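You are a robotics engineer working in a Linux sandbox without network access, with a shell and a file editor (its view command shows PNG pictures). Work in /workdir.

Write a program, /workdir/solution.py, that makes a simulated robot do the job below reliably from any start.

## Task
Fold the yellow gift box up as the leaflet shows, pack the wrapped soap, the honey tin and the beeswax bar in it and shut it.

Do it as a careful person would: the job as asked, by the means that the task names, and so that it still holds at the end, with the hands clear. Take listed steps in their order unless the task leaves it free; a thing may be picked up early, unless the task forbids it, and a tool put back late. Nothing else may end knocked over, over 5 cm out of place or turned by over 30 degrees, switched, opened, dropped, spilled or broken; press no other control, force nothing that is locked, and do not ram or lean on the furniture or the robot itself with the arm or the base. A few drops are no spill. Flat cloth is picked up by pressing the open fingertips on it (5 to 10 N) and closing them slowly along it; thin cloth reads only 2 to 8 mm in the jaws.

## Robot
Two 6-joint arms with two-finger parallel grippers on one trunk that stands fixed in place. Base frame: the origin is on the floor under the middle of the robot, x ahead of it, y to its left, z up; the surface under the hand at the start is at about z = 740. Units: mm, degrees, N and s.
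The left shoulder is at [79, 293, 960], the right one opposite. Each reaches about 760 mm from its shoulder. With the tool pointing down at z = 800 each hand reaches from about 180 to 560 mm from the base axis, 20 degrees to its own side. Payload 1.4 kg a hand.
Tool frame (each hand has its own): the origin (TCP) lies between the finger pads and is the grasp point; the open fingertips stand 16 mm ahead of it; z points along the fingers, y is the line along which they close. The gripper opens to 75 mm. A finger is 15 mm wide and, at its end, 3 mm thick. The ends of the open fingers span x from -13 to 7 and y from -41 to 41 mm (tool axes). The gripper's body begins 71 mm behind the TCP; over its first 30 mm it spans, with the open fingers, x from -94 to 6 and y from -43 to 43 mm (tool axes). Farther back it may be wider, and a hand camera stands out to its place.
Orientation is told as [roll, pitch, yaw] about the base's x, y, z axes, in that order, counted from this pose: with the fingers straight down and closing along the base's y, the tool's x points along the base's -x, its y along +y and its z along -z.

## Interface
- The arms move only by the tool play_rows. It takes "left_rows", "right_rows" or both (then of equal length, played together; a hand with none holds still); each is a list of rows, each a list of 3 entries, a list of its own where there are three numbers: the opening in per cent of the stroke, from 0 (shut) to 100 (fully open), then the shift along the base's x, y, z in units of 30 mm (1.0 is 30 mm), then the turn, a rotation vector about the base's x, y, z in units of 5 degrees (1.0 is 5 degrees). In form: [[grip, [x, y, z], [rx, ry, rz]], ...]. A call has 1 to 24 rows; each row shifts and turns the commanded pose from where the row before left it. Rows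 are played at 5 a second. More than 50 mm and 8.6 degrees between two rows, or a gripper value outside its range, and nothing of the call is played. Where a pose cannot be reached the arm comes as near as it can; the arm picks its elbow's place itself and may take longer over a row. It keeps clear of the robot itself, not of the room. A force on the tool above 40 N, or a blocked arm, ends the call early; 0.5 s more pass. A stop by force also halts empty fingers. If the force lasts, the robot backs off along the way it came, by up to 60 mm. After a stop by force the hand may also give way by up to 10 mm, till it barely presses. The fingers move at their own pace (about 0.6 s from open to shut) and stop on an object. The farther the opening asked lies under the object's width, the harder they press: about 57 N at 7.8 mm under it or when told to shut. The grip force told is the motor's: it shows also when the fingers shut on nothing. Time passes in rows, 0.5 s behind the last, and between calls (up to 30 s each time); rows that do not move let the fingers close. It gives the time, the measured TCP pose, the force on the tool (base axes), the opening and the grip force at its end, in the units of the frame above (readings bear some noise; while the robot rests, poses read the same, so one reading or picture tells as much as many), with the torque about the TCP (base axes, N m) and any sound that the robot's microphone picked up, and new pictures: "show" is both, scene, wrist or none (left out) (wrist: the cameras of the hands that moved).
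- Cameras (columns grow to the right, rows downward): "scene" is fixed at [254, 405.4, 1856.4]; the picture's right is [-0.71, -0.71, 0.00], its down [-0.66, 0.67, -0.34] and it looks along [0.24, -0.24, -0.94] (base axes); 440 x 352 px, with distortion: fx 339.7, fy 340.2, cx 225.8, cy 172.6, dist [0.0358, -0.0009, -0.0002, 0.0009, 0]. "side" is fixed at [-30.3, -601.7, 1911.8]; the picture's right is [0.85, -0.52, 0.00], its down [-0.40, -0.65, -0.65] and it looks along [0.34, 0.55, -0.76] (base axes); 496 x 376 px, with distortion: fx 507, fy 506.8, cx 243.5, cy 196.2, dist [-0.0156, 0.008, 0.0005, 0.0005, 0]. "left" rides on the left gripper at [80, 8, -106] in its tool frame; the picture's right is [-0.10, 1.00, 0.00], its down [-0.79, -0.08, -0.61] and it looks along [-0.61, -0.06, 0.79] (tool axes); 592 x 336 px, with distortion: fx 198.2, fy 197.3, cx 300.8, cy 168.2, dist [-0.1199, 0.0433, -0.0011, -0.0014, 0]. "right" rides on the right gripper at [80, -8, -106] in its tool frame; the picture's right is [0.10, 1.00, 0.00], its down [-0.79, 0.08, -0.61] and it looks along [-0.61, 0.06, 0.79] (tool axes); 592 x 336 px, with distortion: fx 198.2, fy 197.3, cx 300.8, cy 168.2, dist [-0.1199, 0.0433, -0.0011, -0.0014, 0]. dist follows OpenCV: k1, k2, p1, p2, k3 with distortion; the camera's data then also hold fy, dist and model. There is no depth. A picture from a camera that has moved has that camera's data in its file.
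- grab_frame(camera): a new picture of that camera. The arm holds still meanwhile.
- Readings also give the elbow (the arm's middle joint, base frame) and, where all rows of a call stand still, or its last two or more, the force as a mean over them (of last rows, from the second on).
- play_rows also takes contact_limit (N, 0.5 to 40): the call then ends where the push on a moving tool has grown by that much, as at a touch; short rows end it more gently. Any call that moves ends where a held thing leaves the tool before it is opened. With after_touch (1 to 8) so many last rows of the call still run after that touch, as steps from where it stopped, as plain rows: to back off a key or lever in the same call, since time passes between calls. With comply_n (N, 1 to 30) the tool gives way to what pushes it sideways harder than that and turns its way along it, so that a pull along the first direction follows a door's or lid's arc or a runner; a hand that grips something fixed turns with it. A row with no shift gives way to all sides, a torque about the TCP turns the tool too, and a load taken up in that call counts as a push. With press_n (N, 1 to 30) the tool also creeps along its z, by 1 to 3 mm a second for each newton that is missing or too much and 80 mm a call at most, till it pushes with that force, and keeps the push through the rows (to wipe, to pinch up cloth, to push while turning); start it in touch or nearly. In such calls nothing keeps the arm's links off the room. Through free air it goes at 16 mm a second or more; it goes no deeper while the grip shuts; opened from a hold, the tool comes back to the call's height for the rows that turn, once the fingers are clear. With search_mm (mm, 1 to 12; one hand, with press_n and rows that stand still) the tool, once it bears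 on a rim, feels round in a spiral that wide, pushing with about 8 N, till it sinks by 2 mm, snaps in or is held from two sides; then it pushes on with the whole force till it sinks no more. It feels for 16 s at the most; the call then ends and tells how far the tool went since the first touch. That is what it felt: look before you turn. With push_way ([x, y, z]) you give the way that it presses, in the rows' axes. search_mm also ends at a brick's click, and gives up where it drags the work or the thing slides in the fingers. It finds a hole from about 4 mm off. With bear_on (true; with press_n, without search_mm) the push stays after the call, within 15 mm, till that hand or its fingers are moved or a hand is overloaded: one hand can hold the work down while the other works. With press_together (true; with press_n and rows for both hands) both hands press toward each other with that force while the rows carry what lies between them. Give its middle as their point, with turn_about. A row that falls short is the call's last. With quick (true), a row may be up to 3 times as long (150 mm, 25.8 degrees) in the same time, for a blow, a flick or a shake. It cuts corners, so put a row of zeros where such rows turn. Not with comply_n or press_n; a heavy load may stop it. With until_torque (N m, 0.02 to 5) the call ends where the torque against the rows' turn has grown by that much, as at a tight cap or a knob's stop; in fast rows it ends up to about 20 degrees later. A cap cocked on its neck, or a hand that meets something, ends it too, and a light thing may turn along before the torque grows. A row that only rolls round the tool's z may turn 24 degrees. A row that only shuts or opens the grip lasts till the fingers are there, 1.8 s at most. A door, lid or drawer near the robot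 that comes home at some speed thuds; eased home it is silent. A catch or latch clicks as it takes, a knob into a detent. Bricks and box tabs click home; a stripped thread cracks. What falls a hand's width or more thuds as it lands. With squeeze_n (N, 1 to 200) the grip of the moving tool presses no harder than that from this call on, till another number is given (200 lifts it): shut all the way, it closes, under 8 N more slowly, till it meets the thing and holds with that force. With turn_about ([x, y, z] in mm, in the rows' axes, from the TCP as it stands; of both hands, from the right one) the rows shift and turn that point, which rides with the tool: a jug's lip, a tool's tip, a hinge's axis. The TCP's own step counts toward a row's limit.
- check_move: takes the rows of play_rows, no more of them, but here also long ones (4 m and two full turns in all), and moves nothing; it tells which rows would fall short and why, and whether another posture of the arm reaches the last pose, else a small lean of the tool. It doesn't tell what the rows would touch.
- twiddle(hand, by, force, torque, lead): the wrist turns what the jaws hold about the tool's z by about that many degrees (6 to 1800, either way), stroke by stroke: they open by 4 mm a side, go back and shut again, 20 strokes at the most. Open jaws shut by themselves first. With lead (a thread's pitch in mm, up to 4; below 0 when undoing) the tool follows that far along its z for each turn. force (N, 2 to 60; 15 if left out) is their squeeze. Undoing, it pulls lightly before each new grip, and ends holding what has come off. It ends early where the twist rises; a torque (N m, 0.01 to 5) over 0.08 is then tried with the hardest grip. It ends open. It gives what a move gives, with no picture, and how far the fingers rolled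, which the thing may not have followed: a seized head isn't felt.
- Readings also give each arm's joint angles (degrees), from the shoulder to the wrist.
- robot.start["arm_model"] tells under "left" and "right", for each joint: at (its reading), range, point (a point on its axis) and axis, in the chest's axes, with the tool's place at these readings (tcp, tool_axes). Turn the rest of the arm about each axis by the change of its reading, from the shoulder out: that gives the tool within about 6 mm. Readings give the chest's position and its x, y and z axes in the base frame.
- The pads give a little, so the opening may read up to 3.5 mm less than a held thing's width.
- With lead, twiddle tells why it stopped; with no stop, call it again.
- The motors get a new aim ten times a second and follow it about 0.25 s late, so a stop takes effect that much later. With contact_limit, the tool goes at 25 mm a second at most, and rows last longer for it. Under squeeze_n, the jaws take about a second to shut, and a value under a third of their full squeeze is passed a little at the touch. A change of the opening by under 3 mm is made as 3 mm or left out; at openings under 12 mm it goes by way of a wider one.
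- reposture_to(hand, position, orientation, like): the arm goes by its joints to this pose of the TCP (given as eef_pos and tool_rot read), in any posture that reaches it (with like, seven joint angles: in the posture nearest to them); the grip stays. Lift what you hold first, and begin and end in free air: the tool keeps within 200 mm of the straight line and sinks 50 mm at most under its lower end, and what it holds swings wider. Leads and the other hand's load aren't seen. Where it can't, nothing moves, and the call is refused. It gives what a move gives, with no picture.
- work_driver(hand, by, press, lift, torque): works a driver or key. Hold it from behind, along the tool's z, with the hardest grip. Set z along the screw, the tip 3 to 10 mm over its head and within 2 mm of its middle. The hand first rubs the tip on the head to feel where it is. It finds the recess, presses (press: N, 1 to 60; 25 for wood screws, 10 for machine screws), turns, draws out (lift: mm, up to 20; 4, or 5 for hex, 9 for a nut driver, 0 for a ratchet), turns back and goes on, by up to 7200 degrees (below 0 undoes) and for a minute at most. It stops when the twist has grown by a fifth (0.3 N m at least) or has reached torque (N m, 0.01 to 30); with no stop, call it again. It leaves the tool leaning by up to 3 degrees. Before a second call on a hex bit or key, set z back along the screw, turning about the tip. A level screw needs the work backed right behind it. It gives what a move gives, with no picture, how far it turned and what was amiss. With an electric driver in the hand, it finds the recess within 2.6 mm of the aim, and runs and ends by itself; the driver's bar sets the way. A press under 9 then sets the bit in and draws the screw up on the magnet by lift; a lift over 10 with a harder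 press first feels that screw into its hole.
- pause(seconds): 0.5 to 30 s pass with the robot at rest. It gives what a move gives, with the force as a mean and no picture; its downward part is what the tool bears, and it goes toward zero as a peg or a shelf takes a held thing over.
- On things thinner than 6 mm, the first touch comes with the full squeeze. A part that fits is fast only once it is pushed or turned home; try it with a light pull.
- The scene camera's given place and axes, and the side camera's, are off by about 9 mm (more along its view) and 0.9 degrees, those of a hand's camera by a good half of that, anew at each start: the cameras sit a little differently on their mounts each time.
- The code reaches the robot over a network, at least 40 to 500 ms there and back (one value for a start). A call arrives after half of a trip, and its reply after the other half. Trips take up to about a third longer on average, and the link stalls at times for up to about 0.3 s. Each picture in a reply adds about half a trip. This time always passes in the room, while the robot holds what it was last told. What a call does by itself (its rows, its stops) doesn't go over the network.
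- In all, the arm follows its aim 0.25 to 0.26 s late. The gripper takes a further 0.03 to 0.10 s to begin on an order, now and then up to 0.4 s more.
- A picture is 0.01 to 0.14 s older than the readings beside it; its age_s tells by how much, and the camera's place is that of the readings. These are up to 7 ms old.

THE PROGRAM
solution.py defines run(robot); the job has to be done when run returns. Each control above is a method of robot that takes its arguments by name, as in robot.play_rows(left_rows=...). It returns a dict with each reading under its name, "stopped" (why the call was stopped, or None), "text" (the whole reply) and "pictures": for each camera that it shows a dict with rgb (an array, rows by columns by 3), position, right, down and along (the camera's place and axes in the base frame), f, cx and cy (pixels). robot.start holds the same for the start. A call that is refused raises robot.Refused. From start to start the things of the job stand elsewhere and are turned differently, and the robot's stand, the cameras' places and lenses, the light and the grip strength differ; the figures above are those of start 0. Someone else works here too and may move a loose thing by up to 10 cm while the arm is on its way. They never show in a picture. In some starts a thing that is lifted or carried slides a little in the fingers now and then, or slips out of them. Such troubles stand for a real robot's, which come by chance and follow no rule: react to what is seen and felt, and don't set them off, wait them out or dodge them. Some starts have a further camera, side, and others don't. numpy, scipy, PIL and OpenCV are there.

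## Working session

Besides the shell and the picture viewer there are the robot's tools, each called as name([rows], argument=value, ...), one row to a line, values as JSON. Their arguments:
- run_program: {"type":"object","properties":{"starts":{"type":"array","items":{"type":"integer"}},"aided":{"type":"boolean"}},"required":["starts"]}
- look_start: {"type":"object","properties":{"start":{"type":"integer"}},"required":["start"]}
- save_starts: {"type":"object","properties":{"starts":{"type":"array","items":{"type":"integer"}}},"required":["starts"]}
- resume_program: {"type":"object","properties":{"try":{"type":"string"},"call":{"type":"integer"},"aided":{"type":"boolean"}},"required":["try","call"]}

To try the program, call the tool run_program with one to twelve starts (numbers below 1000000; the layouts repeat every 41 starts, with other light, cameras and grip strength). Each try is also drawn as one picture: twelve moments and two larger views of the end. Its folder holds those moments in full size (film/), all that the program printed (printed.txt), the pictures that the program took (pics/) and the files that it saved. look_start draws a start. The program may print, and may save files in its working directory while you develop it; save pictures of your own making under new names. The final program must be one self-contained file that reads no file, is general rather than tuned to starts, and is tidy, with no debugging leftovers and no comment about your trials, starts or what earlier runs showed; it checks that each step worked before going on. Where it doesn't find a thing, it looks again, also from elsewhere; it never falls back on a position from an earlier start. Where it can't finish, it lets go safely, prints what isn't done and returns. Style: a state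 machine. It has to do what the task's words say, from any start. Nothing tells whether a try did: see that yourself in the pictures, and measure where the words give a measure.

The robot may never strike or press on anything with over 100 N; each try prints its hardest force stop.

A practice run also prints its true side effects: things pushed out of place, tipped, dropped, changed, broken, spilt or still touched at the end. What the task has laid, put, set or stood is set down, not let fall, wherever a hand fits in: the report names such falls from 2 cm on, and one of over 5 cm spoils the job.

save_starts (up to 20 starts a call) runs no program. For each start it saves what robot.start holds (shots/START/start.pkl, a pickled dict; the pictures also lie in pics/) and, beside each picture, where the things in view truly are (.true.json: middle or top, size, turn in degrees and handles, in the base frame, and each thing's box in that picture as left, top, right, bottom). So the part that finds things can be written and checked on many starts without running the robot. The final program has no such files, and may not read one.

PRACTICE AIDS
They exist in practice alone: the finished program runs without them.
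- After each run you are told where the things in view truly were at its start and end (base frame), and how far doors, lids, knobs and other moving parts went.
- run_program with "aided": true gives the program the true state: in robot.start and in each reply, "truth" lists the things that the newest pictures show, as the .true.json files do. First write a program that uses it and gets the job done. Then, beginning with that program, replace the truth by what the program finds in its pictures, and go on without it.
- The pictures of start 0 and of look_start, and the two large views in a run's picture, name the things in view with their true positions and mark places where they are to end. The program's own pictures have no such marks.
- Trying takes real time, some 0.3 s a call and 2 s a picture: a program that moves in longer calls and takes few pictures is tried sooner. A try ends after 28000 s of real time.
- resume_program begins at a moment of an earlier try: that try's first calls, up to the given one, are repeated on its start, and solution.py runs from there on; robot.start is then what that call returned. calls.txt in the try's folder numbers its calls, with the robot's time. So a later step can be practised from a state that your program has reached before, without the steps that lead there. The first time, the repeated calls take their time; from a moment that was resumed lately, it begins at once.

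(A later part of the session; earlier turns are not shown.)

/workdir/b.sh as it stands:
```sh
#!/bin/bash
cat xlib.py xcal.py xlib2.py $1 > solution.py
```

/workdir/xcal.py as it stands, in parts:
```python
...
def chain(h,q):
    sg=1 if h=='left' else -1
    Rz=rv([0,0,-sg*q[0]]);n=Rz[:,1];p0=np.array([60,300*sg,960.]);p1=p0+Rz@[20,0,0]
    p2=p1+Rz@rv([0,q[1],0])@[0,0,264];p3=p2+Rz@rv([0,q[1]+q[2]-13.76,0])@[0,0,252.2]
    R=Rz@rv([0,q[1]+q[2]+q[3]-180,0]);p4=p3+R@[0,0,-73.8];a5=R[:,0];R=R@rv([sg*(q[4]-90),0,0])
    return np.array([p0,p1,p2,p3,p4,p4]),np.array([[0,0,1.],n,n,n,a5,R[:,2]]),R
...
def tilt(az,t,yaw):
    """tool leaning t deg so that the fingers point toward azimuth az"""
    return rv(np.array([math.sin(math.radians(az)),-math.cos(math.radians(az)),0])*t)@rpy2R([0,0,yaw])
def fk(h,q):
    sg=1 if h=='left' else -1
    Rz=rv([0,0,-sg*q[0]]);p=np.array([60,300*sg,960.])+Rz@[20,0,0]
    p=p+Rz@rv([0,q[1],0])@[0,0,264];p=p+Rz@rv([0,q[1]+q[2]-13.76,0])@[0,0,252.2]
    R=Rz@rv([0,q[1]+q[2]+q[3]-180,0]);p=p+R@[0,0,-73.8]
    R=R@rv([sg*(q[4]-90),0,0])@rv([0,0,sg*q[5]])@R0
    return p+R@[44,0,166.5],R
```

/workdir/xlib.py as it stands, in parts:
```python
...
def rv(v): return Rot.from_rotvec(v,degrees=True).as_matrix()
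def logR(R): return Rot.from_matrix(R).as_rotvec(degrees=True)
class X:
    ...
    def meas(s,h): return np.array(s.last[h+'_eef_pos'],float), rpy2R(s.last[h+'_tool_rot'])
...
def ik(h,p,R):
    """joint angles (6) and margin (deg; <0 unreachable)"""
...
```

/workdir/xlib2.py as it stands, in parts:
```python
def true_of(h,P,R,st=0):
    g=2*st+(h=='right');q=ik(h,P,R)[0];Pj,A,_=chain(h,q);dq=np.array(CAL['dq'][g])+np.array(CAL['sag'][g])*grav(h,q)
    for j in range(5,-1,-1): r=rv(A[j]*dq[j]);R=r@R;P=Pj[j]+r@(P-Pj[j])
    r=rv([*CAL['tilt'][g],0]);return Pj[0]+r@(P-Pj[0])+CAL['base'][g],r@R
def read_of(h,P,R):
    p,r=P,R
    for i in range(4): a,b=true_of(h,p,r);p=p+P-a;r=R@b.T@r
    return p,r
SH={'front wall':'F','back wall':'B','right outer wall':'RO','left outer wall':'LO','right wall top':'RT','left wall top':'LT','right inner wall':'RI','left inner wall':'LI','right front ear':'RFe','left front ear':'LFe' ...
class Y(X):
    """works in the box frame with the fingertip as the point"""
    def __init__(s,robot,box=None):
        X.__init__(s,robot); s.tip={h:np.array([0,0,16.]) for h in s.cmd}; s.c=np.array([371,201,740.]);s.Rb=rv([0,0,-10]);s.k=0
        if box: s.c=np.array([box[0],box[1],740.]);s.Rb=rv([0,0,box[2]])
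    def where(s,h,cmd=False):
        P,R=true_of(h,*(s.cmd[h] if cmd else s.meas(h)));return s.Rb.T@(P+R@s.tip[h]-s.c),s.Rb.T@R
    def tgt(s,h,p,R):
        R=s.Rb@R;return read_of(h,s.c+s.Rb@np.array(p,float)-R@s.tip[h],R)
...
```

```bash
cd /workdir
python3 - <<'E'
s=open('xlib2.py').read()
s=s[:s.index('class Y(X)')]+'''
KP=np.array([80,80,80,12,10,10.])
def jac(h,q,pt):
    P,A,_=chain(h,q);sg=1 if h=='left' else -1;A=A*np.array([-sg,1,1,1,sg,sg])[:,None]
    return np.cross(A,pt-P).T/1000
class Y(X):
    """works in the box frame with the fingertip as the point; goal=(p,R,F)"""
    def __init__(s,robot,box=(371,201,-10)):
        X.__init__(s,robot); s.tip={h:np.array([0,0,16.]) for h in s.cmd};s.k=0;s.setbox(box);s.off={h:np.zeros(6) for h in s.cmd}
    def setbox(s,box=None):
        if box is None:
            th={t['name'][16:]:t for t in s.last['truth'] if t['name'].startswith('yellow')};b=th[''];box=(*b['centre'][:2],b['yaw']+90)
        old=(s.c,s.Rb) if hasattr(s,'goal') else None
        s.c=np.array([box[0],box[1],740.]);s.Rb=rv([0,0,box[2]])
        if old is None: s.goal={h:(*s.where(h),np.zeros(3)) for h in s.cmd}
        else: s.goal={h:(s.Rb.T@(old[0]+old[1]@p-s.c),s.Rb.T@old[1]@R,s.Rb.T@old[1]@F) for h,(p,R,F) in s.goal.items()}
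    def where(s,h):
        P,R=true_of(h,*s.meas(h));return s.Rb.T@(P+R@s.tip[h]-s.c),s.Rb.T@R
    def force(s,h):
        P,R=s.meas(h);q=ik(h,P,R)[0];J=jac(h,q,P+R@s.tip[h]);e=np.radians(ik(h,*s.cmd[h])[0]-q);w=1/np.array([.25,.6,.4,.05,.05,.04])
        return s.Rb.T@np.linalg.lstsq(J.T*w[:,None],KP*e*w,rcond=None)[0]
    def tq(s,h,p,R,F=np.zeros(3)):
        R=s.Rb@R;pt=s.c+s.Rb@np.array(p,float);q,m=ik(h,*read_of(h,pt-R@s.tip[h],R))
        q=q+np.degrees(jac(h,q,pt).T@(s.Rb@F)/KP)
        if m<0 or ik(h,*fk(h,q))[1]<0: raise RuntimeError('UNREACH %s %s %s'%(h,p,q))
        return q
    def play(s,Q,**kw):
        rows={h:[] for h in Q}
        for h in Q:
            for q,g in Q[h]:
                P,R=fk(h,q);rows[h].append([float(g),((P-s.cmd[h][0])/30).tolist(),(logR(R@s.cmd[h][1].T)/5).tolist()]);s.cmd[h]=(P,R)
        for i in range(0,len(rows[h]),24):
            s.last=s.r.play_rows(**{h+'_rows':rows[h][i:i+24] for h in Q},**kw)
            t=[l for l in s.last['text'].split('\\n') if not l.startswith(('t:','left_','right_','chest','left joints','right joints','truth'))]
            if t: print('TEXT',t)
    def path(s,step=20,rstep=6,**W):
        """W[h]=list of (p,R,grip,F); None keeps; same length for both hands"""
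        kw={k:W.pop(k) for k in list(W) if k not in('left','right')}
        Q={h:[] for h in W}
        for i in range(len(next(iter(W.values())))):
            N=1;T={}
            for h in W:
                w=list(W[h][i])+[None]*3;g=s.goal[h];T[h]=[g[j] if v is None else np.array(v,float) for j,v in enumerate((w[0],w[1],w[3]))]
                if w[2] is not None: s.grip[h]=w[2]
                N=max(N,math.ceil(np.linalg.norm(T[h][0]-g[0])/step),math.ceil(np.linalg.norm(logR(T[h][1]@g[1].T))/rstep),math.ceil(np.linalg.norm(T[h][2]-g[2])/2.5))
            for k in range(1,N+1):
                for h in W:
                    g=s.goal[h];t=T[h];a=k/N
                    Q[h].append((s.tq(h,g[0]+(t[0]-g[0])*a,rv(logR(t[1]@g[1].T)*a)@g[1],g[2]+(t[2]-g[2])*a)+s.off[h],s.grip[h]))
            s.goal.update(T)
        s.play(Q,**kw)
    def to(s,h,p=None,R=None,grip=None,F=None,settle=0,**kw):
        s.path(**{h:[(p,R,grip,F)]},**kw)
        for i in range(settle):
            if np.linalg.norm(s.goal[h][0]-s.where(h)[0])<.9: break
            s.off[h]=s.off[h]+.8*(s.tq(h,*s.goal[h][:2])-ik(h,*s.meas(h))[0]);s.path(**{h:[()]})
    def by(s,h,d,**kw): s.to(h,s.goal[h][0]+d,**kw)
    def jto(s,h,p,R=None):
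        s.off[h]=np.zeros(6);q1=s.tq(h,p,R) if R is not None else np.array(p,float)
        q0=ik(h,*s.cmd[h])[0];n=max(2,int(abs(q1-q0).max()/3.5)+1)
        s.play({h:[(q0+(q1-q0)*i/n,s.grip[h]) for i in range(1,n+1)]})
        s.goal[h]=(np.array(p,float),R,np.zeros(3)) if R is not None else (*s.where(h),np.zeros(3))
    def st(s,tag,h='left',cams=()):
        tr=s.last.get('truth') or []
        for c in cams:
            r=s.r.grab_frame(camera=c);tr=list(tr)+r['truth'];pickle.dump((r['pictures'][c],{k:v for k,v in s.last.items() if k!='pictures'},r['truth']),open('p%02d_%s_%s.pkl'%(s.k,tag,c),'wb'))
        s.k+=bool(cams)
        a={SH[t['name'][16:]]:round(t['now']) for t in tr if 'now' in t and t['name'][16:] in SH}
        b=[t for t in tr if t['name']=='yellow gift box']
        print(tag,h[0],s.where(h)[0],'goal',s.goal[h][0],'F',s.force(h),' '.join('%s=%d'%kv for kv in sorted(a.items()) if kv[1]), (*map(int,b[-1]['centre']),int(b[-1]['yaw']+90),b[-1]['tilt']) if b else '')
'''
open('xlib2.py','w').write(s)
E
cat > e4.py <<'E'
def run(robot):
    y=Y(robot);y.grip['right']=0;y.grip['left']=100
    y.jto('left',[0,0,60],tilt(0,0,0));y.to('left',[0,0,4]);y.to('left',[0,0,3],F=[0,0,-6]);y.st('pressed')
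    y.to('left',[78,-38,3]);y.st('dragged');y.to('left',F=[0,0,0]);y.by('left',[0,0,80]);y.st('up');y.setbox()
    y.grip['left']=0;RL=tilt(-20,15,-60)
    y.jto('left',[-135,50,100],RL)
    RH=tilt(75,40,65)
    y.jto('right',[25,-50,120],RH);y.to('right',[25,-50,12],settle=2);y.to('right',[25,-50,3]);y.to('right',F=[0,0,-8]);y.st('hold','right');y.setbox()
    y.to('left',[-137,50,10],RL,settle=2);y.st('above')
    y.to('left',[-137,50,2],F=[0,0,-1.5]);y.st('down',cams=['left'])
    y.to('left',[-129,50,2]);y.st('near')
    for f in(1,2,3): y.to('left',F=[f,0,-1]);y.st('push')
    for a in range(6,61,6):
        r=77;t=math.radians(a);y.to('left',[-51.5-r*math.cos(t),50,r*math.sin(t)+2],F=2.5*np.array([math.cos(t),0,-math.sin(t)]));y.st('arc%d'%a,cams=['left'] if a in(12,36,60) else[])
    y.to('left',[-150,50,100],F=[0,0,0]);y.st('off',cams=['left','side'])
E
./b.sh e4.py
```

```text
(no output)
```

run_program(starts=[0], aided=true)

```text
start 0: the program crashed; ended at 20 s after 9 calls; force stops 0; side effects: none; picture: runs/008_start0/film.png
truly, at the start (base frame, mm): yellow gift box middle [371.0, 201.0, 741.0], turned -100.0 degrees; wrapped soap middle [510.0, -228.0, 756.0], turned -108.0 degrees; yellow gift box inside top [375.0, 200.0, 743.0], turned -100.0 degrees; honey tin middle [338.0, -181.0, 757.0], turned -105.0 degrees; beeswax bar middle [425.0, -204.0, 756.0], turned -101.0 degrees; goods board middle [425.0, -204.0, 744.0], turned -105.0 degrees; yellow gift box front wall middle [284.0, 216.0, 741.0], turned to 0.0 degrees (shut 90.0, open 0.0); yellow gift box back wall middle [458.0, 186.0, 741.0], turned to -0.0 degrees (shut 90.0, open 0.0); yellow gift box right outer wall middle [349.0, 78.0, 741.0], turned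 to -0.0 degrees (shut 90.0, open 0.0); yellow gift box right front ear middle [267.0, 110.0, 741.0], turned to -0.0 degrees (shut 90.0, open 0.0); yellow gift box right back ear middle [437.0, 80.0, 741.0], turned to 0.0 degrees (shut 90.0, open 0.0); yellow gift box left front ear middle [304.0, 322.0, 741.0], turned to -0.0 degrees (shut 90.0, open 0.0); yellow gift box left outer wall middle [392.0, 324.0, 741.0], turned to -0.0 degrees (shut 90.0, open 0.0); yellow gift box right wall top middle [342.0, 39.0, 741.0], turned to 0.0 degrees (shut 90.0, open 0.0); yellow gift box left back ear middle [474.0, 292.0, 741.0], turned to 0.0 degrees (shut 90.0, open 0.0); yellow gift box left wall top middle [399.0, 363.0, 741.0], turned to 0.0 degrees (shut 90.0, open 0.0)
truly, at the end (base frame, mm): yellow gift box middle [404.0, 170.0, 741.0], turned -95.0 degrees; wrapped soap middle [510.0, -228.0, 756.0], turned -108.0 degrees; yellow gift box inside top [408.0, 170.0, 743.0], turned -95.0 degrees; honey tin middle [338.0, -181.0, 757.0], turned -105.0 degrees; beeswax bar middle [425.0, -204.0, 756.0], turned -101.0 degrees; yellow gift box right outer wall middle [393.0, 45.0, 742.0], turned to 0.0 degrees (shut 90.0, open 0.0); yellow gift box right back ear middle [480.0, 55.0, 742.0], turned to 0.0 degrees (shut 90.0, open 0.0); yellow gift box back wall middle [492.0, 162.0, 742.0], turned to 0.0 degrees (shut 90.0, open 0.0); yellow gift box right wall top middle [389.0, 6.0, 742.0], turned to -0.0 degrees (shut 90.0, open 0.0); yellow gift box right front ear middle [308.0, 70.0, 742.0], turned to 0.0 degrees (shut 90.0, open 0.0); yellow gift box front wall middle [317.0, 178.0, 742.0], turned to 0.0 degrees (shut 90.0, open 0.0); yellow gift box left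 front ear middle [328.0, 285.0, 742.0], turned to 0.0 degrees (shut 90.0, open 0.0); yellow gift box right inner wall middle [385.0, -33.0, 742.0], turned to 0.0 degrees (shut 90.0, open 0.0); yellow gift box right lid wing middle [567.0, 51.0, 742.0], turned to 0.0 degrees (shut 90.0, open 0.0); yellow gift box lid middle [578.0, 154.0, 742.0], turned to -0.0 degrees (shut 90.0, open 0.0); yellow gift box left back ear middle [500.0, 269.0, 742.0], turned to 0.0 degrees (shut 90.0, open 0.0)
truly, parts that move: yellow gift box front wall turns from 90 (shut) to 0 (open) degrees: 0 at the start, 0 to 0 on the way, 0 at the end; yellow gift box back wall turns from 90 (shut) to 0 (open) degrees: -0 at the start, -0 to -0 on the way, 0 at the end; yellow gift box right outer wall turns from 90 (shut) to 0 (open) degrees: -0 at the start, -0 to -0 on the way, 0 at the end; yellow gift box right front ear turns from 90 (shut) to 0 (open) degrees: -0 at the start, -0 to -0 on the way, 0 at the end; yellow gift box right back ear turns from 90 (shut) to 0 (open) degrees: 0 at the start, 0 to 0 on the way, 0 at the end; yellow gift box left front ear turns from 90 (shut) to 0 (open) degrees: -0 at the start, -0 to -0 on the way, 0 at the end; yellow gift box left outer wall turns from 90 (shut) to 0 (open) degrees: -0 at the start, -0 to -0 on the way, -0 at the end; yellow gift box right wall top turns from 90 (shut) to 0 (open) degrees: 0 at the start, 0 to 0 on the way, -0 at the end
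pressed l [-1.1 -0.9  3.2] goal [0. 0. 3.] F [ 0.1 -0.1 -5.6]  (371, 201, 741, -10, 0)
dragged l [ 48.7 -28.8   4. ] goal [ 78. -38.   3.] F [ 3.1 -1.1 -5.5]  (401, 172, 742, -6, 0)
up l [ 76.3 -37.1  79.4] goal [ 78. -38.  83.] F [0.1 0.1 1.5]  (404, 170, 741, -5, 0)
Traceback (most recent call last):
  File "solution.py", line 178, in run
    y.jto('right',[25,-50,120],RH);y.to('right',[25,-50,12],settle=2);y.to('right',[25,-50,3]);y.to('right',F=[0,0,-8]);y.st('hold','right');y.setbox()
                                   ~~~~^^^^^^^^^^^^^^^^^^^^^^^^^^^^^^
  File "solution.py", line 156, in to
    s.off[h]=s.off[h]+.8*(s.tq(h,*s.goal[h][:2])-ik(h,*s.meas(h))[0]);s.path(**{h:[()]})
                                                                      ~~~~~~^^^^^^^^^^^^
  File "solution.py", line 143, in path
    w=list(W[h][i])+[None]*3;g=s.goal[h];T[h]=[g[j] if v is None else np.array(v,float) for j,v in enumerate((w[0],w[1],w[3]))]
                                                                                                                        ~^^^
IndexError: list index out of range
```

```bash
cd /workdir; ls; cat b.sh; cat xlib.py
```

```text
b.sh
cal1.pkl
cal1.py
cal2.pkl
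cal2.py
cal3.py
dump0.py
e1.py
e2.py
e3.py
e4.py
fing.pkl
fing.py
geo0.py
kin.py
lay.py
leaf.py
mont.py
outl.py
outl2.py
pics
runs
shots
solution.py
start0
stiff.py
tri.py
v
xcal.py
xlib.py
xlib2.py
#!/bin/bash
cat xlib.py xcal.py xlib2.py $1 > solution.py
import numpy as np, cv2, pickle, math
from scipy.spatial.transform import Rotation as Rot
np.set_printoptions(precision=1,suppress=True,linewidth=200)
R0=np.diag([-1.,1,-1])
def rpy2R(r): return Rot.from_euler('xyz',r,degrees=True).as_matrix()@R0
def R2rpy(R): return Rot.from_matrix(R@R0).as_euler('xyz',degrees=True)
def rv(v): return Rot.from_rotvec(v,degrees=True).as_matrix()
def logR(R): return Rot.from_matrix(R).as_rotvec(degrees=True)
class X:
    def __init__(s,robot):
        s.r=robot; s.last=robot.start; s.cmd={}; s.grip={}; s.n=0
        for h in('left','right'):
            s.cmd[h]=s.meas(h); s.grip[h]=min(100,s.last[h+'_finger_gap']/.75)
    def meas(s,h): return np.array(s.last[h+'_eef_pos'],float), rpy2R(s.last[h+'_tool_rot'])
    def show(s,tag=''):
        for h in('left','right'):
            p,R=s.meas(h)
            print(tag,'t',s.last['t'],h,'pos',p,'rot',R2rpy(R),'err',p-s.cmd[h][0],logR(R@s.cmd[h][1].T),'F',s.last[h+'_wrist_force'],'gap',s.last[h+'_finger_gap'],s.last['stopped'] or '')
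    def go(s,left=None,right=None,step=30,rstep=7,n=None,**kw):
        T={h:t for h,t in(('left',left),('right',right)) if t is not None}
        N=1
        D={}
        for h,t in T.items():
            p=s.cmd[h][0] if t[0] is None else np.array(t[0],float)
            R=s.cmd[h][1] if t[1] is None else (np.array(t[1]) if np.ndim(t[1])==2 else rpy2R(t[1]))
            if len(t)>2: s.grip[h]=t[2]
            D[h]=(p-s.cmd[h][0],logR(R@s.cmd[h][1].T)); s.cmd[h]=(p,R)
            N=max(N,math.ceil(np.linalg.norm(D[h][0])/step),math.ceil(np.linalg.norm(D[h][1])/rstep))
        N=n or N
        left=N
        while left>0:
            k=min(24,left); left-=k
            a={h+'_rows':[[float(s.grip[h]),(D[h][0]/N/30).tolist(),(D[h][1]/N/5).tolist()]]*k for h in T}
            s.last=s.r.play_rows(**a,**kw)
            if s.last['stopped']: print('STOP',s.last['text']); break
        return s.last
    def pic(s,cam,name):
        r=s.r.grab_frame(camera=cam); p=r['pictures'][cam]
        pickle.dump((p,{k:v for k,v in s.last.items() if k!='pictures'},r.get('truth')),open(name+'.pkl','wb'))
        return p
def ik(h,p,R):
    """joint angles (6) and margin (deg; <0 unreachable)"""
    sg=1 if h=='left' else -1
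    W=np.asarray(p,float)-166.5*R[:,2]-44*R[:,0]-[60,300*sg,960]
    az=math.atan2(W[1],W[0]); u=np.array([math.cos(az),math.sin(az),0]); n=np.array([-u[1],u[0],0])
    z=R[:,2]; pitch=math.atan2(-z@u,-z[2]); roll=math.asin(np.clip(z@n,-1,1))
    d=-math.sin(pitch)*u-math.cos(pitch)*np.array([0,0,1.]); J=W-73.8*d
    r,zz=J@u-20,J[2]; L=math.hypot(r,zz); L1,L2=264,252.2
    c=(L1*L1+L*L-L2*L2)/(2*L1*L)
    over=L-(L1+L2)
    a=math.acos(np.clip(c,-1,1)); q2=math.atan2(r,zz)-a
    e=np.array([r-L1*math.sin(q2),zz-L1*math.cos(q2)])
    q3=math.degrees(math.atan2(e[0],e[1])-q2)+13.76; q2=math.degrees(q2)
    q4=math.degrees(pitch)+180-q2-q3
    x0=-math.cos(pitch)*u+math.sin(pitch)*np.array([0,0,1.])
    q6=-math.degrees(math.atan2(np.cross(x0,R[:,0])@z,x0@R[:,0]))
    q=np.array([-sg*math.degrees(az),q2,q3,q4,90+sg*math.degrees(roll),sg*q6])
    lo=np.array([-148,-88,25,-88,2,-118]);hi=np.array([173,118,175,88,178,118])
    return q,min((q-lo).min(),(hi-q).min(),-over if over>0 else 99)
def cam_model(p):
    K=np.array([[p['f'],0,p['cx']],[0,p['fy'],p['cy']],[0,0,1]]); Rc=np.array([p['right'],p['down'],p['along']])
    U,_,V=np.linalg.svd(Rc); return K,np.array(p['dist']),U@V,np.array(p['position'])
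def proj(P,K,D,Rc,C):
    Q=(np.atleast_2d(P)-C)@Rc.T; x=Q[:,:2]/Q[:,2:]; r2=(x**2).sum(1,keepdims=True)
    xd=x*(1+D[0]*r2+D[1]*r2**2)+np.c_[2*D[2]*x[:,0]*x[:,1]+D[3]*(r2[:,0]+2*x[:,0]**2),D[2]*(r2[:,0]+2*x[:,1]**2)+2*D[3]*x[:,0]*x[:,1]]
    return xd*[K[0,0],K[1,1]]+K[:2,2]
def rays(uv,K,D,Rc):
    x=cv2.undistortPointsIter(np.float64(uv).reshape(-1,1,2),K,D,None,None,(3,50,1e-9)).reshape(-1,2)
    d=np.c_[x,np.ones(len(x))]@Rc
    return d/np.linalg.norm(d,axis=1,keepdims=True)
```

```bash
cd /workdir; cat xcal.py; cat xlib2.py; cat e4.py; cat mont.py
```

```text
CAL={'dq': [[-0.861, -0.76, 0.914, 1.7, 1.948, -1.921], [-0.372, -0.579, 0.824, 1.901, 0.885, -5.936], [0.153, -0.94, 0.468, 3.739, -1.391, 3.831], [-1.064, -0.597, 1.24, 1.083, 3.566, -1.008], [-0.601, -0.158, 0.967, 0.849, 1.524, 0.794], [-0.176, -0.237, -0.127, 0.51, 1.0, -1.081]], 'base': [[9.979, -1.789, -4.519], [4.894, -0.186, -12.031], [14.737, 5.74, -6.011], [4.93, -2.209, -5.837], [6.765, -0.606, -2.82], [2.674, -0.427, -4.249]], 'tilt': [[-0.201, -1.373], [0.825, -2.353], [0.016, -0.623], [0.362, -1.548], [-0.057, -1.656], [0.392, -1.138]], 'sag': [[0.0, 0.089, 0.042, 1.018, 1.911, 0.0], [0.0, 0.113, 0.002, 0.335, 2.069, 0.0], [0.0, 0.085, -0.041, 0.899, 0.731, 0.0], [0.0, 0.103, -0.005, 0.205, 1.146, 0.0], [0.0, 0.086, 0.018, 0.759, 1.654, 0.0], [0.0, 0.055, 0.187, 0.193, 1.521, 0.0]]}
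def chain(h,q):
    sg=1 if h=='left' else -1
    Rz=rv([0,0,-sg*q[0]]);n=Rz[:,1];p0=np.array([60,300*sg,960.]);p1=p0+Rz@[20,0,0]
    p2=p1+Rz@rv([0,q[1],0])@[0,0,264];p3=p2+Rz@rv([0,q[1]+q[2]-13.76,0])@[0,0,252.2]
    R=Rz@rv([0,q[1]+q[2]+q[3]-180,0]);p4=p3+R@[0,0,-73.8];a5=R[:,0];R=R@rv([sg*(q[4]-90),0,0])
    return np.array([p0,p1,p2,p3,p4,p4]),np.array([[0,0,1.],n,n,n,a5,R[:,2]]),R
def grav(h,q):
    P,A,R=chain(h,q)
    ms=[(1.47,(P[1]+P[2])/2,1),(.98,(P[2]+P[3])/2,2),(.47,P[3]*.4+P[4]*.6,3),(.4,P[4],4),(.7,P[4]-70*R[:,2],5)]
    return np.array([sum(np.cross(c-P[j],[0,0,-9.81e-3*m])@A[j] for m,c,k in ms if k>=j) for j in range(6)])
def tilt(az,t,yaw):
    """tool leaning t deg so that the fingers point toward azimuth az"""
    return rv(np.array([math.sin(math.radians(az)),-math.cos(math.radians(az)),0])*t)@rpy2R([0,0,yaw])
def fk(h,q):
    sg=1 if h=='left' else -1
    Rz=rv([0,0,-sg*q[0]]);p=np.array([60,300*sg,960.])+Rz@[20,0,0]
    p=p+Rz@rv([0,q[1],0])@[0,0,264];p=p+Rz@rv([0,q[1]+q[2]-13.76,0])@[0,0,252.2]
    R=Rz@rv([0,q[1]+q[2]+q[3]-180,0]);p=p+R@[0,0,-73.8]
    R=R@rv([sg*(q[4]-90),0,0])@rv([0,0,sg*q[5]])@R0
    return p+R@[44,0,166.5],R
def true_of(h,P,R,st=0):
    g=2*st+(h=='right');q=ik(h,P,R)[0];Pj,A,_=chain(h,q);dq=np.array(CAL['dq'][g])+np.array(CAL['sag'][g])*grav(h,q)
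    for j in range(5,-1,-1): r=rv(A[j]*dq[j]);R=r@R;P=Pj[j]+r@(P-Pj[j])
    r=rv([*CAL['tilt'][g],0]);return Pj[0]+r@(P-Pj[0])+CAL['base'][g],r@R
def read_of(h,P,R):
    p,r=P,R
    for i in range(4): a,b=true_of(h,p,r);p=p+P-a;r=R@b.T@r
    return p,r
SH={'front wall':'F','back wall':'B','right outer wall':'RO','left outer wall':'LO','right wall top':'RT','left wall top':'LT','right inner wall':'RI','left inner wall':'LI','right front ear':'RFe','left front ear':'LFe','right back ear':'RBe','left back ear':'LBe','lid':'Lid','tuck flap':'Tk','right lid wing':'RW','left lid wing':'LW'}

KP=np.array([80,80,80,12,10,10.])
def jac(h,q,pt):
    P,A,_=chain(h,q);sg=1 if h=='left' else -1;A=A*np.array([-sg,1,1,1,sg,sg])[:,None]
    return np.cross(A,pt-P).T/1000
class Y(X):
    """works in the box frame with the fingertip as the point; goal=(p,R,F)"""
    def __init__(s,robot,box=(371,201,-10)):
        X.__init__(s,robot); s.tip={h:np.array([0,0,16.]) for h in s.cmd};s.k=0;s.setbox(box);s.off={h:np.zeros(6) for h in s.cmd}
    def setbox(s,box=None):
        if box is None:
            th={t['name'][16:]:t for t in s.last['truth'] if t['name'].startswith('yellow')};b=th[''];box=(*b['centre'][:2],b['yaw']+90)
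        old=(s.c,s.Rb) if hasattr(s,'goal') else None
        s.c=np.array([box[0],box[1],740.]);s.Rb=rv([0,0,box[2]])
        if old is None: s.goal={h:(*s.where(h),np.zeros(3)) for h in s.cmd}
        else: s.goal={h:(s.Rb.T@(old[0]+old[1]@p-s.c),s.Rb.T@old[1]@R,s.Rb.T@old[1]@F) for h,(p,R,F) in s.goal.items()}
    def where(s,h):
        P,R=true_of(h,*s.meas(h));return s.Rb.T@(P+R@s.tip[h]-s.c),s.Rb.T@R
    def force(s,h):
        P,R=s.meas(h);q=ik(h,P,R)[0];J=jac(h,q,P+R@s.tip[h]);e=np.radians(ik(h,*s.cmd[h])[0]-q);w=1/np.array([.25,.6,.4,.05,.05,.04])
        return s.Rb.T@np.linalg.lstsq(J.T*w[:,None],KP*e*w,rcond=None)[0]
    def tq(s,h,p,R,F=np.zeros(3)):
        R=s.Rb@R;pt=s.c+s.Rb@np.array(p,float);q,m=ik(h,*read_of(h,pt-R@s.tip[h],R))
        q=q+np.degrees(jac(h,q,pt).T@(s.Rb@F)/KP)
        if m<0 or ik(h,*fk(h,q))[1]<0: raise RuntimeError('UNREACH %s %s %s'%(h,p,q))
        return q
    def play(s,Q,**kw):
        rows={h:[] for h in Q}
        for h in Q:
            for q,g in Q[h]:
                P,R=fk(h,q);rows[h].append([float(g),((P-s.cmd[h][0])/30).tolist(),(logR(R@s.cmd[h][1].T)/5).tolist()]);s.cmd[h]=(P,R)
        for i in range(0,len(rows[h]),24):
            s.last=s.r.play_rows(**{h+'_rows':rows[h][i:i+24] for h in Q},**kw)
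            t=[l for l in s.last['text'].split('\n') if not l.startswith(('t:','left_','right_','chest','left joints','right joints','truth'))]
            if t: print('TEXT',t)
    def path(s,step=20,rstep=6,**W):
        """W[h]=list of (p,R,grip,F); None keeps; same length for both hands"""
        kw={k:W.pop(k) for k in list(W) if k not in('left','right')}
        Q={h:[] for h in W}
        for i in range(len(next(iter(W.values())))):
            N=1;T={}
            for h in W:
                w=list(W[h][i])+[None]*3;g=s.goal[h];T[h]=[g[j] if v is None else np.array(v,float) for j,v in enumerate((w[0],w[1],w[3]))]
                if w[2] is not None: s.grip[h]=w[2]
                N=max(N,math.ceil(np.linalg.norm(T[h][0]-g[0])/step),math.ceil(np.linalg.norm(logR(T[h][1]@g[1].T))/rstep),math.ceil(np.linalg.norm(T[h][2]-g[2])/2.5))
            for k in range(1,N+1):
                for h in W:
                    g=s.goal[h];t=T[h];a=k/N
                    Q[h].append((s.tq(h,g[0]+(t[0]-g[0])*a,rv(logR(t[1]@g[1].T)*a)@g[1],g[2]+(t[2]-g[2])*a)+s.off[h],s.grip[h]))
            s.goal.update(T)
        s.play(Q,**kw)
    def to(s,h,p=None,R=None,grip=None,F=None,settle=0,**kw):
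        s.path(**{h:[(p,R,grip,F)]},**kw)
        for i in range(settle):
            if np.linalg.norm(s.goal[h][0]-s.where(h)[0])<.9: break
            s.off[h]=s.off[h]+.8*(s.tq(h,*s.goal[h][:2])-ik(h,*s.meas(h))[0]);s.path(**{h:[()]})
    def by(s,h,d,**kw): s.to(h,s.goal[h][0]+d,**kw)
    def jto(s,h,p,R=None):
        s.off[h]=np.zeros(6);q1=s.tq(h,p,R) if R is not None else np.array(p,float)
        q0=ik(h,*s.cmd[h])[0];n=max(2,int(abs(q1-q0).max()/3.5)+1)
        s.play({h:[(q0+(q1-q0)*i/n,s.grip[h]) for i in range(1,n+1)]})
        s.goal[h]=(np.array(p,float),R,np.zeros(3)) if R is not None else (*s.where(h),np.zeros(3))
    def st(s,tag,h='left',cams=()):
        tr=s.last.get('truth') or []
        for c in cams:
            r=s.r.grab_frame(camera=c);tr=list(tr)+r['truth'];pickle.dump((r['pictures'][c],{k:v for k,v in s.last.items() if k!='pictures'},r['truth']),open('p%02d_%s_%s.pkl'%(s.k,tag,c),'wb'))
        s.k+=bool(cams)
        a={SH[t['name'][16:]]:round(t['now']) for t in tr if 'now' in t and t['name'][16:] in SH}
        b=[t for t in tr if t['name']=='yellow gift box']
        print(tag,h[0],s.where(h)[0],'goal',s.goal[h][0],'F',s.force(h),' '.join('%s=%d'%kv for kv in sorted(a.items()) if kv[1]), (*map(int,b[-1]['centre']),int(b[-1]['yaw']+90),b[-1]['tilt']) if b else '')
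def run(robot):
    y=Y(robot);y.grip['right']=0;y.grip['left']=100
    y.jto('left',[0,0,60],tilt(0,0,0));y.to('left',[0,0,4]);y.to('left',[0,0,3],F=[0,0,-6]);y.st('pressed')
    y.to('left',[78,-38,3]);y.st('dragged');y.to('left',F=[0,0,0]);y.by('left',[0,0,80]);y.st('up');y.setbox()
    y.grip['left']=0;RL=tilt(-20,15,-60)
    y.jto('left',[-135,50,100],RL)
    RH=tilt(75,40,65)
    y.jto('right',[25,-50,120],RH);y.to('right',[25,-50,12],settle=2);y.to('right',[25,-50,3]);y.to('right',F=[0,0,-8]);y.st('hold','right');y.setbox()
    y.to('left',[-137,50,10],RL,settle=2);y.st('above')
    y.to('left',[-137,50,2],F=[0,0,-1.5]);y.st('down',cams=['left'])
    y.to('left',[-129,50,2]);y.st('near')
    for f in(1,2,3): y.to('left',F=[f,0,-1]);y.st('push')
    for a in range(6,61,6):
        r=77;t=math.radians(a);y.to('left',[-51.5-r*math.cos(t),50,r*math.sin(t)+2],F=2.5*np.array([math.cos(t),0,-math.sin(t)]));y.st('arc%d'%a,cams=['left'] if a in(12,36,60) else[])
    y.to('left',[-150,50,100],F=[0,0,0]);y.st('off',cams=['left','side'])
import sys,pickle,cv2,numpy as np,glob
def load(f):
    if f.endswith('.png'): return cv2.imread(f)
    return pickle.load(open(f,'rb'))[0]['rgb'][...,::-1].copy()
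def mont(files,out='v/m.png',cols=3,scale=1.0,gamma=1,crop=None):
    ims=[]
    for f in files:
        im=load(f)
        if crop: im=im[crop[1]:crop[3],crop[0]:crop[2]]
        im=(255*(im/255.)**gamma).astype(np.uint8)
        im=cv2.resize(im,None,fx=scale,fy=scale,interpolation=cv2.INTER_CUBIC)
        cv2.putText(im,f.split('/')[-1].rsplit('.',1)[0],(4,16),0,.55,(255,0,0),2); ims.append(im)
    h=max(i.shape[0] for i in ims);w=max(i.shape[1] for i in ims)
    rows=-(-len(ims)//cols); o=np.zeros((rows*h,cols*w,3),np.uint8)
    for k,i in enumerate(ims): o[k//cols*h:k//cols*h+i.shape[0],k%cols*w:k%cols*w+i.shape[1]]=i
    cv2.imwrite(out,o)
if __name__=='__main__':
    import argparse
    a=argparse.ArgumentParser();a.add_argument('names',nargs='+');a.add_argument('-r',default=None);a.add_argument('-c',type=int,default=3);a.add_argument('-s',type=float,default=1);a.add_argument('-g',type=float,default=1);a.add_argument('-o',default='v/m.png');a.add_argument('-k',default=None)
    a=a.parse_args(); r=sorted(glob.glob('runs/%s*'%(a.r or '')))[-1]
    fs=[]
    for n in a.names: fs+=sorted(glob.glob(r+'/'+n+('' if n.endswith('.png') else '.pkl')))
    mont(fs,a.o,a.c,a.s,a.g,eval(a.k) if a.k else None)
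```

```bash
cd /workdir; sed -i 's/w=list(W\[h\]\[i\])+\[None\]\*3/w=list(W[h][i])+[None]*4/' xlib2.py; ./b.sh e4.py
```

```text
(no output)
```

run_program(starts=[0], aided=true)

```text
start 0: the program ran to its end; ended at 44 s after 37 calls; force stops 0; side effects: gift box is still touched; picture: runs/009_start0/film.png
truly, at the start (base frame, mm): yellow gift box middle [371.0, 201.0, 741.0], turned -100.0 degrees; wrapped soap middle [510.0, -228.0, 756.0], turned -108.0 degrees; yellow gift box inside top [375.0, 200.0, 743.0], turned -100.0 degrees; honey tin middle [338.0, -181.0, 757.0], turned -105.0 degrees; beeswax bar middle [425.0, -204.0, 756.0], turned -101.0 degrees; goods board middle [425.0, -204.0, 744.0], turned -105.0 degrees; yellow gift box front wall middle [284.0, 216.0, 741.0], turned to 0.0 degrees (shut 90.0, open 0.0); yellow gift box back wall middle [458.0, 186.0, 741.0], turned to -0.0 degrees (shut 90.0, open 0.0); yellow gift box right outer wall middle [349.0, 78.0, 741.0], turned to -0.0 degrees (shut 90.0, open 0.0); yellow gift box right front ear middle [267.0, 110.0, 741.0], turned to -0.0 degrees (shut 90.0, open 0.0); yellow gift box right back ear middle [437.0, 80.0, 741.0], turned to 0.0 degrees (shut 90.0, open 0.0); yellow gift box left front ear middle [304.0, 322.0, 741.0], turned to -0.0 degrees (shut 90.0, open 0.0); yellow gift box left outer wall middle [392.0, 324.0, 741.0], turned to -0.0 degrees (shut 90.0, open 0.0); yellow gift box right wall top middle [342.0, 39.0, 741.0], turned to 0.0 degrees (shut 90.0, open 0.0); yellow gift box left back ear middle [474.0, 292.0, 741.0], turned to 0.0 degrees (shut 90.0, open 0.0); yellow gift box left wall top middle [399.0, 363.0, 741.0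], turned to 0.0 degrees (shut 90.0, open 0.0)
truly, at the end (base frame, mm): yellow gift box middle [405.0, 169.0, 741.0], turned -95.0 degrees; wrapped soap middle [510.0, -228.0, 756.0], turned -108.0 degrees; yellow gift box inside top [409.0, 168.0, 743.0], turned -95.0 degrees; honey tin middle [338.0, -181.0, 757.0], turned -105.0 degrees; beeswax bar middle [425.0, -204.0, 756.0], turned -101.0 degrees; yellow gift box right outer wall middle [393.0, 44.0, 742.0], turned to 0.0 degrees (shut 90.0, open 0.0); yellow gift box right back ear middle [481.0, 53.0, 742.0], turned to 0.0 degrees (shut 90.0, open 0.0); yellow gift box back wall middle [493.0, 161.0, 741.0], turned to 0.0 degrees (shut 90.0, open 0.0); yellow gift box right wall top middle [390.0, 4.0, 742.0], turned to -0.0 degrees (shut 90.0, open 0.0); yellow gift box right front ear middle [309.0, 69.0, 742.0], turned to 0.0 degrees (shut 90.0, open 0.0); yellow gift box front wall middle [318.0, 177.0, 742.0], turned to 0.0 degrees (shut 90.0, open 0.0); yellow gift box left front ear middle [329.0, 284.0, 742.0], turned to 0.0 degrees (shut 90.0, open 0.0); yellow gift box right inner wall middle [386.0, -34.0, 741.0], turned to 0.0 degrees (shut 90.0, open 0.0); yellow gift box right lid wing middle [568.0, 49.0, 742.0], turned to 0.0 degrees (shut 90.0, open 0.0); yellow gift box lid middle [579.0, 153.0, 741.0], turned to -0.0 degrees (shut 90.0, open 0.0); yellow gift box left back ear middle [501.0, 268.0, 742.0], turned to 0.0 degrees (shut 90.0, open 0.0)
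truly, parts that move: yellow gift box front wall turns from 90 (shut) to 0 (open) degrees: 0 at the start, 0 to 0 on the way, 0 at the end; yellow gift box back wall turns from 90 (shut) to 0 (open) degrees: -0 at the start, -0 to -0 on the way, 0 at the end; yellow gift box right outer wall turns from 90 (shut) to 0 (open) degrees: -0 at the start, -0 to -0 on the way, 0 at the end; yellow gift box right front ear turns from 90 (shut) to 0 (open) degrees: -0 at the start, -0 to -0 on the way, 0 at the end; yellow gift box right back ear turns from 90 (shut) to 0 (open) degrees: 0 at the start, 0 to 0 on the way, 0 at the end; yellow gift box left front ear turns from 90 (shut) to 0 (open) degrees: -0 at the start, -0 to -0 on the way, 0 at the end; yellow gift box left outer wall turns from 90 (shut) to 0 (open) degrees: -0 at the start, -0 to -0 on the way, -0 at the end; yellow gift box right wall top turns from 90 (shut) to 0 (open) degrees: 0 at the start, 0 to 0 on the way, -0 at the end
pressed l [0.4 0.8 3.1] goal [0. 0. 3.] F [-0.  -0.3 -6. ]  (371, 201, 741, -10, 0)
dragged l [ 49.7 -29.6   3.9] goal [ 78. -38.   3.] F [ 3.  -1.1 -5.9]  (401, 171, 741, -6, 0)
up l [ 75.7 -37.5  79.3] goal [ 78. -38.  83.] F [0.2 0.1 1.7]  (405, 169, 742, -5, 0)
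hold r [ 24.9 -49.9   3.5] goal [ 25. -50.   3.] F [-0.3  0.3 -8. ]  (405, 169, 741, -5, 0)
above l [-139.    50.2    8.6] goal [-137.   50.   10.] F [ 0.3  0.  -1. ]  (405, 169, 741, -5, 0)
down l [-140.4   50.8    1.3] goal [-137.   50.    2.] F [ 1.5 -0.  -6. ]  (405, 169, 741, -5, 0)
near l [-140.1   51.3    0.9] goal [-129.   50.    2.] F [  3.1   0.1 -10. ]  (405, 169, 741, -5, 0)
push l [-139.4   51.7    1. ] goal [-129.   50.    2.] F [  4.3   0.  -10.2]  (405, 169, 741, -5, 0)
push l [-139.1   51.6    1.2] goal [-129.   50.    2.] F [  5.5   0.  -11.3]  (405, 169, 741, -5, 0)
push l [-138.9   51.6    1.3] goal [-129.   50.    2.] F [  6.5   0.  -11.5]  (405, 169, 741, -5, 0)
arc6 l [-114.8   44.5   12.6] goal [-128.1   50.    10. ] F [ 1.9  0.5 -3.2]  (405, 169, 741, -5, 0)
arc12 l [-111.6   44.6   20.8] goal [-126.8   50.    18. ] F [0.1 0.5 0.2]  (405, 169, 741, -5, 0)
arc18 l [-109.4   45.6   27.2] goal [-124.7   50.    25.8] F [-1.2  0.4  3.5]  (405, 169, 741, -5, 0)
arc24 l [-109.5   46.3   35.5] goal [-121.8   50.    33.3] F [ 0.7  0.2 -1.3]  (405, 169, 741, -5, 0)
arc30 l [-107.8   46.6   41.1] goal [-118.2   50.    40.5] F [-0.4  0.2  1.5]  (405, 169, 741, -5, 0)
arc36 l [-104.2   48.1   46.4] goal [-113.8   50.    47.3] F [-0.8  0.   2.6]  (405, 169, 741, -5, 0)
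arc42 l [-101.    48.6   51.5] goal [-108.7   50.    53.5] F [-1.2 -0.   3.5]  (405, 169, 741, -5, 0)
arc48 l [-97.   48.   56.6] goal [-103.    50.    59.2] F [-1.1  0.   2.7]  (405, 169, 741, -5, 0)
arc54 l [-91.6  47.7  62.6] goal [-96.8  50.   64.3] F [-0.4  0.2  0.7]  (405, 169, 741, -5, 0)
arc60 l [-87.4  48.2  65.7] goal [-90.   50.   68.7] F [-0.1  0.1  0.2]  (405, 169, 741, -5, 0)
off l [-148.3   48.6   98.7] goal [-150.   50.  100.] F [-0.1  0.2 -0.5]  (405, 169, 741, -5, 0)
```

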